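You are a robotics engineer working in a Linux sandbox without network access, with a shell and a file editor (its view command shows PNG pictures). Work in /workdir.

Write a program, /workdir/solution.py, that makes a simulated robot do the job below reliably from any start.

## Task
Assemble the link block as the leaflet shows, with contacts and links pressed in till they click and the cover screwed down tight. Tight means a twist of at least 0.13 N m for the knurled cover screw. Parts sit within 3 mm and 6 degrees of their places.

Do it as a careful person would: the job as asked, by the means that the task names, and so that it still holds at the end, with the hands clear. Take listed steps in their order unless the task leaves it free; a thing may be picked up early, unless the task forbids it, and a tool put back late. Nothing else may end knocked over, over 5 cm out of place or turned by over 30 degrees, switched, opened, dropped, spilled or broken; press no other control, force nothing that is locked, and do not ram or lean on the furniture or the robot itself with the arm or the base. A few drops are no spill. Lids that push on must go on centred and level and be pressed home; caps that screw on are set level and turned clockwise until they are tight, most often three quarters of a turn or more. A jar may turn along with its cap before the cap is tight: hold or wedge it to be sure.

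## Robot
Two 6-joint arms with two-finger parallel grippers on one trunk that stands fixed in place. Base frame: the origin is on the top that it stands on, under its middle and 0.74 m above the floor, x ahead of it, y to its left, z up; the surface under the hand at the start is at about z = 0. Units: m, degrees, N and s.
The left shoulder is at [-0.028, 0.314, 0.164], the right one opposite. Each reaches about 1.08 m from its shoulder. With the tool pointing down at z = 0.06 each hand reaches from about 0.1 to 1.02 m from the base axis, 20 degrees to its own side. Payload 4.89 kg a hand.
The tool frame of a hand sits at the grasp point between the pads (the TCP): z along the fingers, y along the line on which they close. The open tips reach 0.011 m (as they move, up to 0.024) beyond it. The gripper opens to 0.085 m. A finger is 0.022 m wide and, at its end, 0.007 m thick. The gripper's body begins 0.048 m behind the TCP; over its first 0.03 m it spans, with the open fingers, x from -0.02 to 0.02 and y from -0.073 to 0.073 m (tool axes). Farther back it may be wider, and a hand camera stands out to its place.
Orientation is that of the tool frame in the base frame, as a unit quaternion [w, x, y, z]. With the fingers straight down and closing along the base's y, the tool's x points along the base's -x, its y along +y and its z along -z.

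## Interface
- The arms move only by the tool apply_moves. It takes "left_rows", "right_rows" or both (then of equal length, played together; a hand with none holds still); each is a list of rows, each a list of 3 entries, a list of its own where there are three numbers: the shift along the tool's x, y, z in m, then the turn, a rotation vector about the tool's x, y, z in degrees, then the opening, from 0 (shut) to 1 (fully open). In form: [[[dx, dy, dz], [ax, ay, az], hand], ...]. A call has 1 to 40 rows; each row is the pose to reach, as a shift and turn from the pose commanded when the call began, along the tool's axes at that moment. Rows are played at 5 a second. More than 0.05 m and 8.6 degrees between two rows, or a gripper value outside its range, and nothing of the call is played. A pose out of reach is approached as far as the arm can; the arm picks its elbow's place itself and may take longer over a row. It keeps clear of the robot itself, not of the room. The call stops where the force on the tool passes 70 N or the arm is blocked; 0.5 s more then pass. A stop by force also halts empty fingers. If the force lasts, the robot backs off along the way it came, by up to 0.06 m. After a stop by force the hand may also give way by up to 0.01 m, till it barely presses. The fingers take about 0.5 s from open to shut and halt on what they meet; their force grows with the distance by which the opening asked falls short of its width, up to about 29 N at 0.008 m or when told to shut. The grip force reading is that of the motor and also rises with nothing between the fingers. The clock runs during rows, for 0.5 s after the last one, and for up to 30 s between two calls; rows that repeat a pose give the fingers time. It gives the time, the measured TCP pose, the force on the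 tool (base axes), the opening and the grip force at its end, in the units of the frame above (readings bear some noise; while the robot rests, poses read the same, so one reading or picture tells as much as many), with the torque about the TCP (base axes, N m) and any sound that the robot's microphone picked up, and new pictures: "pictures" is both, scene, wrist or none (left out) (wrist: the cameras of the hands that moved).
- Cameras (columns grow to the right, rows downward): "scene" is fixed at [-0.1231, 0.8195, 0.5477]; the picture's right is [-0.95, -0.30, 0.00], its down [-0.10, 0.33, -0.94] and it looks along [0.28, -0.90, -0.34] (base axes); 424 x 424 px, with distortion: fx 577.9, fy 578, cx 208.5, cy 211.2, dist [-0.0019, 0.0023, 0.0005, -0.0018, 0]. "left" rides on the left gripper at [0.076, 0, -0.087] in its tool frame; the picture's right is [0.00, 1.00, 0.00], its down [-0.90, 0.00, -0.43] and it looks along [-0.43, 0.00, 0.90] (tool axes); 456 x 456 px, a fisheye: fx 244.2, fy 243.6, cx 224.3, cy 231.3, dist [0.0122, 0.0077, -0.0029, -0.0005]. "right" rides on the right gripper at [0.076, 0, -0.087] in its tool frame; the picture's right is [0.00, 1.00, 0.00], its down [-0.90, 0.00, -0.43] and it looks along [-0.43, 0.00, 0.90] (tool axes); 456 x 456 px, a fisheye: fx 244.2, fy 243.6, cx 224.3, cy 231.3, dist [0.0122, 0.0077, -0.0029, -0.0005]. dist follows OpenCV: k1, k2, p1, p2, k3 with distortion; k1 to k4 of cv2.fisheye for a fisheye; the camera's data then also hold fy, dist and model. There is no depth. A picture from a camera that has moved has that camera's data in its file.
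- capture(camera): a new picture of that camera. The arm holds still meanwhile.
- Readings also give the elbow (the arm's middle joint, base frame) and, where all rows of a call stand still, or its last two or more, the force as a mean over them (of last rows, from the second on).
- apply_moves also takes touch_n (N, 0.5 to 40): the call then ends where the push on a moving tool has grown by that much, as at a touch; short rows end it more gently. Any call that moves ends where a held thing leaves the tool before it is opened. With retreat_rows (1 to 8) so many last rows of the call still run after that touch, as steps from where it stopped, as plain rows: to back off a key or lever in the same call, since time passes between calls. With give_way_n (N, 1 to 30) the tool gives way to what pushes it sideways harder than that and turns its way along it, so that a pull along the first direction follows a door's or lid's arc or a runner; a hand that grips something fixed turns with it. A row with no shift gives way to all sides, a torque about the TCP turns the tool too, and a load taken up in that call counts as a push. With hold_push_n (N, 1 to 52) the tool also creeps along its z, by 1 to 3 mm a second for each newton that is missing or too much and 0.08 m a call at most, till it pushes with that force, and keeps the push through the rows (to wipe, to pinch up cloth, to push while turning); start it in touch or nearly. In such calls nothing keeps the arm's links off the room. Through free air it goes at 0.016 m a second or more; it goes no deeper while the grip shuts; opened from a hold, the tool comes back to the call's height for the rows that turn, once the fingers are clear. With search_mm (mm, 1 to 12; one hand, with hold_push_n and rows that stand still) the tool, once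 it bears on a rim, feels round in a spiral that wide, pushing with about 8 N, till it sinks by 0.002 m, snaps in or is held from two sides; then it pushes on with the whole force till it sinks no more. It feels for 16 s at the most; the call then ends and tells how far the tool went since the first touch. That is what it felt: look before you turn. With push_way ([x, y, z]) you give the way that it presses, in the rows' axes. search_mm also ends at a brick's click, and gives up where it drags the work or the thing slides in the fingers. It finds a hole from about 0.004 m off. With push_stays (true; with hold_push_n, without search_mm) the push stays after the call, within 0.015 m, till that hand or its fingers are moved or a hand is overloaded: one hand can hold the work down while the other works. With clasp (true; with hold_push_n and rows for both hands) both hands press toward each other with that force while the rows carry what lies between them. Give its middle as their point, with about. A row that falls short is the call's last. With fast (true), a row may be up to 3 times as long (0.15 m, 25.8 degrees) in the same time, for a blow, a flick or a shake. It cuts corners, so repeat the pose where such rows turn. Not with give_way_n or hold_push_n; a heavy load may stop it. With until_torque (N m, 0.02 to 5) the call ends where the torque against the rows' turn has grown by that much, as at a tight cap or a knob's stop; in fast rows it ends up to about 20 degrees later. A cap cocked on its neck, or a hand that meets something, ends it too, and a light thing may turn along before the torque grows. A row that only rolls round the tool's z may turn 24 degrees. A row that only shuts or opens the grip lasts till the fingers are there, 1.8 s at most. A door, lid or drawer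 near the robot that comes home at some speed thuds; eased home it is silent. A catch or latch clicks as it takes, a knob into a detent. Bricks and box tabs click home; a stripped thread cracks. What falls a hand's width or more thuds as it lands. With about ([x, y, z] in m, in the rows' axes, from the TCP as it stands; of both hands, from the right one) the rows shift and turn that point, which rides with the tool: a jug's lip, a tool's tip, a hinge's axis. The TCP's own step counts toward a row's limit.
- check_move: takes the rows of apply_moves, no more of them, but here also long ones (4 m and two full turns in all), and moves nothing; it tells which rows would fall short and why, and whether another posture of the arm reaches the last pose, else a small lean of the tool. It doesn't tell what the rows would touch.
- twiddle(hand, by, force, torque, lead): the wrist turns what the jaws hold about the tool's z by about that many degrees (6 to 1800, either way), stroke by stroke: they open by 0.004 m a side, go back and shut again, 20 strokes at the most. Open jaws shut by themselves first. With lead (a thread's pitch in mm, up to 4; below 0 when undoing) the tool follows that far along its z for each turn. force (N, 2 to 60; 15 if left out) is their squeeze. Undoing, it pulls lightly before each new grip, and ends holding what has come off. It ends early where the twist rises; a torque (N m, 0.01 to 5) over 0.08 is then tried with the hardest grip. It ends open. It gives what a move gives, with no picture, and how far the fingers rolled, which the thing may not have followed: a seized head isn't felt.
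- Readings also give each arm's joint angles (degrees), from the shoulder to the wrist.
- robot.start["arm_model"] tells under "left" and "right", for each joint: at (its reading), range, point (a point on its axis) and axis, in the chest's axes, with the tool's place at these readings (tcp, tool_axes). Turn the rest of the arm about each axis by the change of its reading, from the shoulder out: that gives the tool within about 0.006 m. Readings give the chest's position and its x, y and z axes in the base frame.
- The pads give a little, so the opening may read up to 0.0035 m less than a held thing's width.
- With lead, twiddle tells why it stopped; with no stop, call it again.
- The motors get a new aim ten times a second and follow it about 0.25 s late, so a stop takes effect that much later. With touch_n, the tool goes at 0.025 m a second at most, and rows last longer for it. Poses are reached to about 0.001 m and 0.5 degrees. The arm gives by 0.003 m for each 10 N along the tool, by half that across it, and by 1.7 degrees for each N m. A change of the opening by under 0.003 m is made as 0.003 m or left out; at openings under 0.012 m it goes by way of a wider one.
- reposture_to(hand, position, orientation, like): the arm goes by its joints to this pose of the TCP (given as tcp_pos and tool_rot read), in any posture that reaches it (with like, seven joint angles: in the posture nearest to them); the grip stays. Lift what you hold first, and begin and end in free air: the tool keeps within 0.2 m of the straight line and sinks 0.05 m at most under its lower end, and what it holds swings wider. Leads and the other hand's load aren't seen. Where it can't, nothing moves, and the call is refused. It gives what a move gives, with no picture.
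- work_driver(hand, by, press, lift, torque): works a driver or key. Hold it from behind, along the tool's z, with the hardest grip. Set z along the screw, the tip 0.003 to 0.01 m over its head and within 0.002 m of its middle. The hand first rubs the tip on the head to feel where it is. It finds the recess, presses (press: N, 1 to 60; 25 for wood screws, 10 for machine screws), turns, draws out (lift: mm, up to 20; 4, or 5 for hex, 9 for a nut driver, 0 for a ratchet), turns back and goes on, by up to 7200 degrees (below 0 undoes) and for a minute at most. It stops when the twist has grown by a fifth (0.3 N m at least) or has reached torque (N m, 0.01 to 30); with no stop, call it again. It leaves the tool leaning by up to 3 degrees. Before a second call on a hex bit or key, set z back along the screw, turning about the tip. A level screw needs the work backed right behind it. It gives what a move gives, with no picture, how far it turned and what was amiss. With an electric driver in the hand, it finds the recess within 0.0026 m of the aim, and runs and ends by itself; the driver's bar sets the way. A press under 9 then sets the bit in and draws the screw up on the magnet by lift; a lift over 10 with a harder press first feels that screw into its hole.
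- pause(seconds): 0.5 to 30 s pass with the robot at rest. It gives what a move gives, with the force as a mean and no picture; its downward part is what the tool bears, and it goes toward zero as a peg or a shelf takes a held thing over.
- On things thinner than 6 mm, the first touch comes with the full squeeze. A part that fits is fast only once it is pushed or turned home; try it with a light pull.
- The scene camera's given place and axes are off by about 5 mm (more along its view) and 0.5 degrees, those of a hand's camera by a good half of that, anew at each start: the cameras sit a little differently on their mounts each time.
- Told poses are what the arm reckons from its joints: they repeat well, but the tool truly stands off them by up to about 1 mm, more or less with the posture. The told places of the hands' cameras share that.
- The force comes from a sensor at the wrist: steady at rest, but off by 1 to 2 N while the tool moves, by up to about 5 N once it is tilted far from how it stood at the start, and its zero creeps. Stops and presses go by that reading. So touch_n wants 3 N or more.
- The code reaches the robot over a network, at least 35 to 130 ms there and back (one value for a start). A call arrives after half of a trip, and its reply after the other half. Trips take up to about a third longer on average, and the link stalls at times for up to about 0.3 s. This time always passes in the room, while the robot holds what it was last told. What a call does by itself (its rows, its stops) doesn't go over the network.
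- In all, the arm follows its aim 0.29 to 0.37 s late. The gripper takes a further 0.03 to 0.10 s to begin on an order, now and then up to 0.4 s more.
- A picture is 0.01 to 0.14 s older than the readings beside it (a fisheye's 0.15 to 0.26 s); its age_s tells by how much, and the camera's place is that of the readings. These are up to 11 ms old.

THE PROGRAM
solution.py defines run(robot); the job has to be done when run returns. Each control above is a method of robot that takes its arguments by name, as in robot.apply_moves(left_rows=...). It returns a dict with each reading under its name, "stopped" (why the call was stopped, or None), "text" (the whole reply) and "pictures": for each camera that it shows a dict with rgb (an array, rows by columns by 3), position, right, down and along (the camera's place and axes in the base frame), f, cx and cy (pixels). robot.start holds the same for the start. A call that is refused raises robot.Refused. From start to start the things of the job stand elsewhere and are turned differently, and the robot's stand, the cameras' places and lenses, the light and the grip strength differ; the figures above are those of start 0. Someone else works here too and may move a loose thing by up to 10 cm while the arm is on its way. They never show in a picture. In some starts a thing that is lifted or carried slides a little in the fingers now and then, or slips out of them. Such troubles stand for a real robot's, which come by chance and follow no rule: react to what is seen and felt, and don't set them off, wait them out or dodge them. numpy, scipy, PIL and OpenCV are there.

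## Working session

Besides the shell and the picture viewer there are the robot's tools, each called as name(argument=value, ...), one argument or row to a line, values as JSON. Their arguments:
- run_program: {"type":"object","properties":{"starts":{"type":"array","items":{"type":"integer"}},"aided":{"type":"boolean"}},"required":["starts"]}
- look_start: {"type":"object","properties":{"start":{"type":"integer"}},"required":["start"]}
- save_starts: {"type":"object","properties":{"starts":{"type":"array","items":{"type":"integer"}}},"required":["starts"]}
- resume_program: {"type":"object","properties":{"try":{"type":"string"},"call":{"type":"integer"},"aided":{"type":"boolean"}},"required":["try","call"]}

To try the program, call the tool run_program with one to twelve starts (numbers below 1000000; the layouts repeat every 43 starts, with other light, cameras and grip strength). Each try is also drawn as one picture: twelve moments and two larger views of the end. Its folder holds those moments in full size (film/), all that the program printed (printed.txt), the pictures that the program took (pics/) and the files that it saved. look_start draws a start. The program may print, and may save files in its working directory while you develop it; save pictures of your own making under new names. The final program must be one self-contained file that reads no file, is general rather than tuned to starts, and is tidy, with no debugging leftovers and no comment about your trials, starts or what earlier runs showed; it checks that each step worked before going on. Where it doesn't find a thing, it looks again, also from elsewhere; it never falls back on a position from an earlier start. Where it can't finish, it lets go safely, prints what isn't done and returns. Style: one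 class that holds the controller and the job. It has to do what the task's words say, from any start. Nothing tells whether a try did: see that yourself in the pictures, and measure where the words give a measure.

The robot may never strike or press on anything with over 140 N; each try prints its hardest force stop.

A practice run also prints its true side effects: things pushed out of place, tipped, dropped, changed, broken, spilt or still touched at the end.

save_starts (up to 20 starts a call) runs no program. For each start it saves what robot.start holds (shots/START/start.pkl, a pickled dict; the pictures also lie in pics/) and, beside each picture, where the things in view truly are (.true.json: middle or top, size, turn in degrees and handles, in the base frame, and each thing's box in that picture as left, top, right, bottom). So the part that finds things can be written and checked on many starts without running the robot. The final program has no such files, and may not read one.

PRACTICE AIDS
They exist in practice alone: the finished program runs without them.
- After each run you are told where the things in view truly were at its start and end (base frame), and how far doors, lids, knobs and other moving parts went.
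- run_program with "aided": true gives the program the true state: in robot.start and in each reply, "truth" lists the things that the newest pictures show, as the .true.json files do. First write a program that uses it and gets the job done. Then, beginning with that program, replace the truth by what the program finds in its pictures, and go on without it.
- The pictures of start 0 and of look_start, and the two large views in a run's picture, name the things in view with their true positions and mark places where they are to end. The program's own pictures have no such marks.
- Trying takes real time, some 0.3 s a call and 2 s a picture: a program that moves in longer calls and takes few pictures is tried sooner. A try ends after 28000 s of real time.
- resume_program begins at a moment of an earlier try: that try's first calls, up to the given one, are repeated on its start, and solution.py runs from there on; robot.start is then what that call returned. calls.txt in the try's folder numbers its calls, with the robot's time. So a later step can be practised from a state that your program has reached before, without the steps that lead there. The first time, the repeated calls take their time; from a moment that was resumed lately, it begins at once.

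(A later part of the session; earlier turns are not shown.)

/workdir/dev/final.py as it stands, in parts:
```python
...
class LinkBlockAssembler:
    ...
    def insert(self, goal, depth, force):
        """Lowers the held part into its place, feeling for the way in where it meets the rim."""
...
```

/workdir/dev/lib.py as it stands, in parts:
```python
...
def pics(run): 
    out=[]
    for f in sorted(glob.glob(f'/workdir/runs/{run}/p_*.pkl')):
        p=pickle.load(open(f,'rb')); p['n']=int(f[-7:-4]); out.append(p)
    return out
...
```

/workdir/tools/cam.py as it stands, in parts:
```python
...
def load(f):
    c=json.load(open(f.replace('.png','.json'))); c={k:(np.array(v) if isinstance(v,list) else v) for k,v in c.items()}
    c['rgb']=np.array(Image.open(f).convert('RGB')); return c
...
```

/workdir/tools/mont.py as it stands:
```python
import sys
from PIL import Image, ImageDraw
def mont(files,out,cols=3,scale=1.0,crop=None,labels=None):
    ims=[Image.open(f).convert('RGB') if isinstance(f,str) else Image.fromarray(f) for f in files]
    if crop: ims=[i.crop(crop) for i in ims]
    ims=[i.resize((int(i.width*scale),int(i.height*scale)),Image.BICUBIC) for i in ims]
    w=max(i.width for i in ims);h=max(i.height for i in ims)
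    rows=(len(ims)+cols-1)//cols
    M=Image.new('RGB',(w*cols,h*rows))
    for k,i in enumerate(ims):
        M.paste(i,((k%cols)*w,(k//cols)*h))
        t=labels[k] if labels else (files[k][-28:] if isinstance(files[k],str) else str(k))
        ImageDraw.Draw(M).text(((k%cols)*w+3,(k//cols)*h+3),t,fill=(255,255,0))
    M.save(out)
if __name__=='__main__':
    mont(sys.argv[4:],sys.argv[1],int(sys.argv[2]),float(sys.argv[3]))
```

View /workdir/v/a.png

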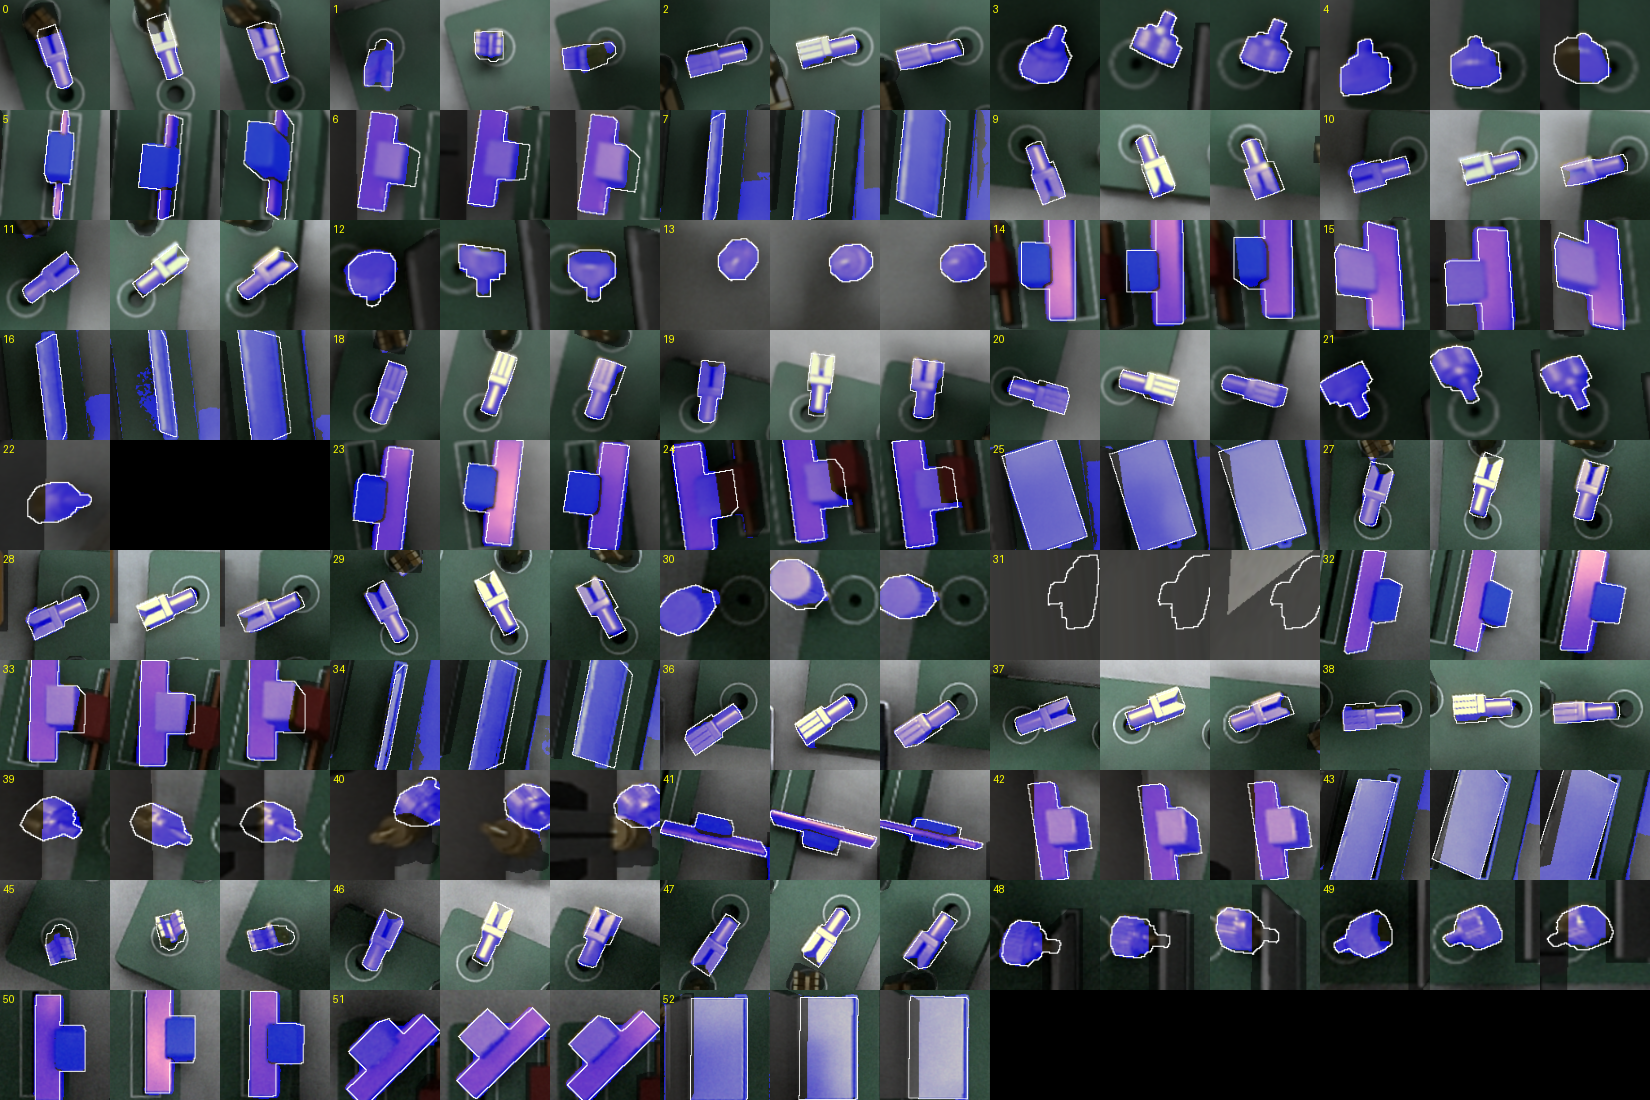

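```bash
cd /workdir; grep -h "search_mm" runs/02[01]_*/log.txt | sed "s/.*insert<\([a-z_]*\).*} /\1 /" | sed 's/[0-9.]\+/N/g' | sort | uniq -c | sort -rn | cut -c1-330; grep -h "search_mm" runs/021_start2/log.txt | head -1 | sed 's/.*} //'; grep -h "heard" runs/02[01]_*/log.txt | grep -o "heard: [a-z ,]*" | sort | uniq -c;  grep -h "check " runs/0*/log.txt | cut -d' ' -f3- | sed 's/[0-9.]\+/N/g' | sort | uniq -c | sort -rn | head -5; grep -h ">> slide" runs/02*/log.txt | sort | uniq -c
```

```text
     15 fit_contact ['the left tool went since the first touch: [N, N, -N]', 'heard: snap', 'stopped in row N (left hand): it sank and bears again, or is held from two sides; the commanded pose is now the measured one']
     11 fit_contact ['the left tool went since the first touch: [-N, N, -N]', 'heard: snap', 'stopped in row N (left hand): it sank and bears again, or is held from two sides; the commanded pose is now the measured one']
      7 fit_barrier ['the left tool went since the first touch: [-N, N, -N]', 'heard: pop', 'stopped in row N (left hand): it sank and bears again, or is held from two sides; the commanded pose is now the measured one']
      6 fit_screw ['the left tool went since the first touch: [N, N, -N]', 'stopped in row N (left hand): it sank and bears again, or is held from two sides; the commanded pose is now the measured one']
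      6 fit_link ['the left tool went since the first touch: [-N, N, -N]']
      6 fit_link ['the left tool went since the first touch: [-N, N, -N]', 'heard: snap', 'stopped in row N (left hand): it sank and bears again, or is held from two sides; the commanded pose is now the measured one']
      5 fit_link ['the left tool went since the first touch: [N, N, -N]', 'heard: snap', 'stopped in row N (left hand): it sank and bears again, or is held from two sides; the commanded pose is now the measured one']
      5 fit_barrier ['the left tool went since the first touch: [-N, -N, -N]', 'heard: pop', 'stopped in row N (left hand): it sank and bears again, or is held from two sides; the commanded pose is now the measured one']
      4 fit_cover ['the left tool went since the first touch: [-N, -N, -N]', 'stopped in row N (left hand): it sank and bears again, or is held from two sides; the commanded pose is now the measured one']
      4 fit_contact ['the left tool went since the first touch: [N, -N, -N]', 'heard: snap', 'stopped in row N (left hand): it sank and bears again, or is held from two sides; the commanded pose is now the measured one']
      3 fit_screw ['the left tool went since the first touch: [-N, N, -N]', 'stopped in row N (left hand): it sank and bears again, or is held from two sides; the commanded pose is now the measured one']
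      3 fit_contact ['the left tool went since the first touch: [-N, -N, -N]', 'heard: snap', 'stopped in row N (left hand): it sank and bears again, or is held from two sides; the commanded pose is now the measured one']
      2 fit_cover ['the left tool went since the first touch: [-N, N, -N]', 'stopped in row N (left hand): it sank and bears again, or is held from two sides; the commanded pose is now the measured one']
      2 fit_contact ['the left tool went since the first touch: [-N, N, N]', 'stopped in row N (left hand): it sank and bears again, or is held from two sides; the commanded pose is now the measured one']
      2 fit_barrier ['the left tool went since the first touch: [N, N, -N]', 'heard: pop', 'stopped in row N (left hand): it sank and bears again, or is held from two sides; the commanded pose is now the measured one']
      2 fit_barrier ['the left tool went since the first touch: [N, -N, -N]', 'stopped in row N (left hand): it sank and bears again, or is held from two sides; the commanded pose is now the measured one']
      2 fit_barrier ['the left tool went since the first touch: [-N, N, -N]', 'stopped in row N (left hand): it sank and bears again, or is held from two sides; the commanded pose is now the measured one']
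      1 fit_link ['the left tool went since the first touch: [N, N, -N]']
      1 fit_link ['the left tool went since the first touch: [N, N, -N]', 'stopped in row N (left hand): it sank and bears again, or is held from two sides; the commanded pose is now the measured one']
      1 fit_cover ['the left tool went since the first touch: [N, N, -N]', 'stopped in row N (left hand): it sank and bears again, or is held from two sides; the commanded pose is now the measured one']
      1 fit_cover ['the left tool went since the first touch: [N, -N, -N]', 'stopped in row N (left hand): it sank and bears again, or is held from two sides; the commanded pose is now the measured one']
      1 fit_cover ['the left tool went since the first touch: [-N, N, -N]']
      1 fit_contact ['the left tool went since the first touch: [N, N, N]', 'stopped in row N (left hand): it sank and bears again, or is held from two sides; the commanded pose is now the measured one']
      1 fit_contact ['the left tool went since the first touch: [N, N, -N]']
      1 fit_contact ['the left tool went since the first touch: [-N, N, -N]']
      1 fit_barrier ['the left tool went since the first touch: [-N, N, -N]']
      1 fit_barrier ['the left tool went since the first touch: [-N, -N, -N]', 'stopped in row N (left hand): it sank and bears again, or is held from two sides; the commanded pose is now the measured one']
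['the left tool went since the first touch: [0.0005, 0.0015, -0.0171]', 'heard: snap', 'stopped in row 3 (left hand): it sank and bears again, or is held from two sides; the commanded pose is now the measured one']
     22 heard: pop
      3 heard: pop, pop
      1 heard: pop, snap
    132 heard: snap
      3 heard: snap, pop
      1 heard: snap, pop, pop
      5 heard: snap, snap
      7 heard: thud
      1 heard: thud, thud
    433 every row is in reach
     35 left hand would fall short: row N, N (row N: joint N at its end (N is at the shoulder); short by N m and N
     32 left hand would fall short: row N, N, N (row N: joint N at its end (N is at the shoulder); short by N m an
     21 left hand would fall short: row N (row N: joint N at its end (N is at the shoulder); short by N m and N 
     19 left hand would fall short: row N, N, N, N (row N: the arm would meet the robot's body; short by N m and N
     17    >> slide 0.
      2    >> slide 0.005
      1    >> slide 0.01
```

```bash
cd /workdir; grep -H "heard: .*pop" runs/02[01]_*/log.txt | sed 's/runs.//; s/.log.txt//; s/{.*}//; s/stopped in row.*//; s/the left tool went since the first touch//' | cut -c1-200 | head -30; cat runs/021_start2/printed.txt | head -20; ls runs/021_start2 | grep -v "^p_"
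```

```text
020_start10:#198 t372.2 insert<fit_barrier<g [ 371.6 -218.3   56.1] F [-1.9  2.4  3.4] o 0.0028 32.7  [': [-0.0009, 0.0004, -0.0064]', 'heard: pop', '
020_start10:#199 t373.3 fingers<fit_barrier<g [ 371.9 -219.3   57.8] F [-0.2  0.5  5.8] o 0.0077 0.  ['heard: pop']
020_start10:#219 t414.7 insert<fit_barrier<g [ 383.9 -256.8   58.6] F [ 0.4 -2.   2.4] o 0.0032 32.8  [': [-0.0022, -0.0012, -0.0051]', 'heard: pop', '
020_start10:#220 t415.8 fingers<fit_barrier<g [ 383.5 -256.4   59. ] F [-0.8  1.1  3.1] o 0.0028 6.8  ['heard: pop']
020_start10:#222 t420.4 move<press<fit_barrier [ 387.4 -257.4   87.9] F [-3.1 -4.8 19.1] o 0.0129 38.  ['heard: pop, pop']
020_start2:#202 t397.3 insert<fit_barrier<g [ 344.9 -229.7   58.1] F [0.5 0.5 1.1] o 0.0027 23.  [': [0.0004, 0.0011, -0.0057]', 'heard: pop', '
020_start2:#203 t399.1 fingers<fit_barrier<g [ 344.9 -230.    58.8] F [0.2 0.8 2.9] o 0.0072 0.1  ['heard: pop']
020_start2:#222 t439.7 insert<fit_barrier<g [ 337.1 -269.1   58.7] F [ 1.4 -0.1  1. ] o 0.0027 23.1  [': [-0.0022, 0.0017, -0.0054]', 'heard: pop', '
020_start2:#223 t440.9 fingers<fit_barrier<g [ 337.2 -269.    59.4] F [0.9 0.  2.7] o 0.0027 6.7  ['heard: pop, snap']
020_start2:#225 t446.4 move<press<fit_barrier [ 339.2 -270.5   84.6] F [-0.9  3.5 11.8] o 0.0168 28.2  ['heard: pop, pop']
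020_start4:#202 t409.4 insert<fit_barrier<g [ 369.4 -230.7   56.9] F [-0.9  1.  -2. ] o 0.0029 38.4  [': [-0.0005, 0.0009, -0.0066]', 'heard: pop', '
020_start4:#203 t411.2 fingers<fit_barrier<g [ 370.2 -231.4   58.6] F [-0.8  0.4  2. ] o 0.0075 0.1  ['heard: pop']
020_start4:#222 t444.6 insert<fit_barrier<g [ 370.6 -271.2   57.4] F [-0.8 -1.9 -0.3] o 0.0029 38.5  [': [0.0003, 0.0003, -0.0057]', 'heard: pop', '
020_start4:#223 t445.8 fingers<fit_barrier<g [ 370.4 -271.5   59.6] F [-2.2  0.9  4.3] o 0.0075 0.  ['heard: pop']
020_start5:#218 t441.0 insert<fit_barrier<g [ 334.5 -217.5   57.4] F [ 1.3 -2.7  1.2] o 0.0028 21.8  [': [-0.0012, 0.0002, -0.0064]', 'heard: pop', '
020_start5:#219 t442.7 fingers<fit_barrier<g [ 334.4 -217.1   59.2] F [ 0.8 -1.3  3.5] o 0.0077 0.  ['heard: pop']
020_start5:#238 t482.9 insert<fit_barrier<g [ 341.3 -257.7   58.2] F [ 0.4 -0.9  1.4] o 0.0028 22.2  [': [-0.0022, -0.0011, -0.0065]', 'heard: pop', '
020_start5:#239 t484.1 fingers<fit_barrier<g [ 341.2 -257.5   59.3] F [-0.5  0.9  3.4] o 0.0077 0.1  ['heard: snap, pop']
020_start6:#202 t383.1 insert<fit_barrier<g [ 363.8 -227.1   57. ] F [ 0.1 -0.2  1.4] o 0.0027 39.5  [': [-0.0011, 0.0014, -0.006]', 'heard: pop', '
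020_start6:#203 t384.2 fingers<fit_barrier<g [ 363.9 -227.6   58.8] F [-0.8  0.1  4.9] o 0.0076 0.  ['heard: snap, pop']
020_start6:#221 t420.2 insert<fit_barrier<g [ 363.2 -268.4   56.6] F [0.3 0.4 0.9] o 0.0027 40.  [': [-0.0013, 0.0002, -0.0064]', 'heard: pop', '
020_start6:#222 t421.3 fingers<fit_barrier<g [ 362.9 -268.    57. ] F [-0.1  2.4  1.9] o 0.0076 0.1  ['heard: snap, pop']
020_start7:#209 t389.0 insert<fit_barrier<g [ 363.6 -215.9   57.2] F [0.6 1.2 0. ] o 0.0028 30.  [': [-0.0002, -0.0001, -0.0063]', 'heard: pop', '
020_start7:#229 t424.2 insert<fit_barrier<g [ 355.2 -256.3   57.4] F [ 1.1 -2.   0.5] o 0.0028 29.6  [': [-0.0015, -0.0006, -0.0062]', 'heard: pop', '
020_start7:#230 t425.3 fingers<fit_barrier<g [ 355.6 -255.8   59.3] F [-0.1 -0.3  3.1] o 0.0076 0.1  ['heard: pop']
020_start8:#192 t392.5 insert<fit_barrier<g [ 370.8 -215.7   57.2] F [-0.1 -0.1  1. ] o 0.0029 33.6  [': [-0.0008, 0.0008, -0.0058]', 'heard: pop', '
020_start8:#193 t393.6 fingers<fit_barrier<g [ 371.  -216.    58.6] F [ 0.3 -1.1  4.1] o 0.0075 0.  ['heard: snap, pop, pop']
020_start8:#212 t429.8 fingers<fit_barrier<g [ 379.3 -254.9   60.1] F [-0.3  0.   1. ] o 0.0075 0.1  ['heard: pop']
020_start9:#202 t388.9 fingers<fit_barrier<g [ 323.6 -216.9   60. ] F [0.1 0.3 4.8] o 0.0076 0.1  ['heard: pop, pop']
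020_start9:#221 t424.7 insert<fit_barrier<g [ 327.7 -256.7   59.2] F [ 0.7 -0.5  1.6] o 0.0027 37.6  [': [-0.0005, -0.0003, -0.0057]', 'heard: pop', '
calls.txt
film
film.png
log.txt
pics
printed.txt
solution.py
```

```bash
cd /workdir; python3 - <<'E'
import pickle,numpy as np
s=pickle.load(open('shots/0/start.pkl','rb')); m=s['arm_model']['left']
print(m if len(str(m))<1500 else str(m)[:1500])
import glob,json
ys=[]
for k in range(40):
    s=pickle.load(open(f'shots/{k}/start.pkl','rb'))
    T={}
    for f in glob.glob(f'shots/{k}/pics/*.true.json'):
        d=json.load(open(f)); d=d if isinstance(d,list) else d.get('things',d)
        for t in d: T[t['name']+str(np.round(t.get('centre',t.get('middle')),2))]=t
    if k==0: print([ (t['name'],t['centre'],t['size']) for t in T.values() if t['centre'][1]>0.07])
    ys.append(min([t['centre'][1]-np.hypot(*t['size'][:2])/2 for t in T.values() if t['centre'][1]>0.09] or [9]))
print(np.round(sorted(ys),2))
E
```

```text
{'at': [39.7, 6.0, 0.0, 82.63, 88.62, 90.03, 39.64], 'range': [[-170.0, 170.0], [-95.0, 112.0], [0.0, 0.0], [2.0, 164.0], [-66.0, 273.0], [-170.0, 170.0], [-175.0, 175.0]], 'point': [[0.06, 0.42, 0.0], [-0.0281, 0.3138, 0.0], [-0.0281, 0.3138, 0.0], [0.0897, 0.3862, 0.4227], [0.3912, 0.1359, 0.4321], [0.3101, 0.0382, 0.4321], [0.3871, -0.0256, 0.332]], 'axis': [[0.0, 0.0, -1.0], [0.6388, 0.7694, 0.0], [0.0, 0.0, 0.0], [0.6388, 0.7694, 0.0], [-0.6388, -0.7694, 0.0], [0.7694, -0.6388, -0.0003], [-0.0002, -0.0006, 1.0]], 'slides': [False, False, False, False, False, False, False], 'tcp': [0.3871, -0.0255, 0.19], 'tool_axes': [[-1.0, 0.0011, -0.0002], [0.0011, 1.0, 0.0006], [0.0002, 0.0006, -1.0]]}
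[]
[0.12 0.12 9.   9.   9.   9.   9.   9.   9.   9.   9.   9.   9.   9.
 9.   9.   9.   9.   9.   9.   9.   9.   9.   9.   9.   9.   9.   9.
 9.   9.   9.   9.   9.   9.   9.   9.   9.   9.   9.   9.  ]
```

```bash
cd /workdir; cat > /tmp/a.py <<'E'
import sys; sys.path.insert(0,'/workdir/dev')
from lib import *
P=pics('021_start2'); p=P[-1]; print(p['n'],[(t['name'],t['centre'],t['size']) for t in p['r']['truth'] if t['centre'][1]>0.07 or 'stand' in t['name'] or 'rest' in t['name']])
q=[p for p in P if 'hover' in p['who'] and 225<p['n']<240]
mont([P[-1]['pic']['rgb'][:300],q[0]['pic']['rgb'][:300]],'/workdir/v/a.png',2,1.5)
E
python3 /tmp/a.py
```

```text
294 []
```

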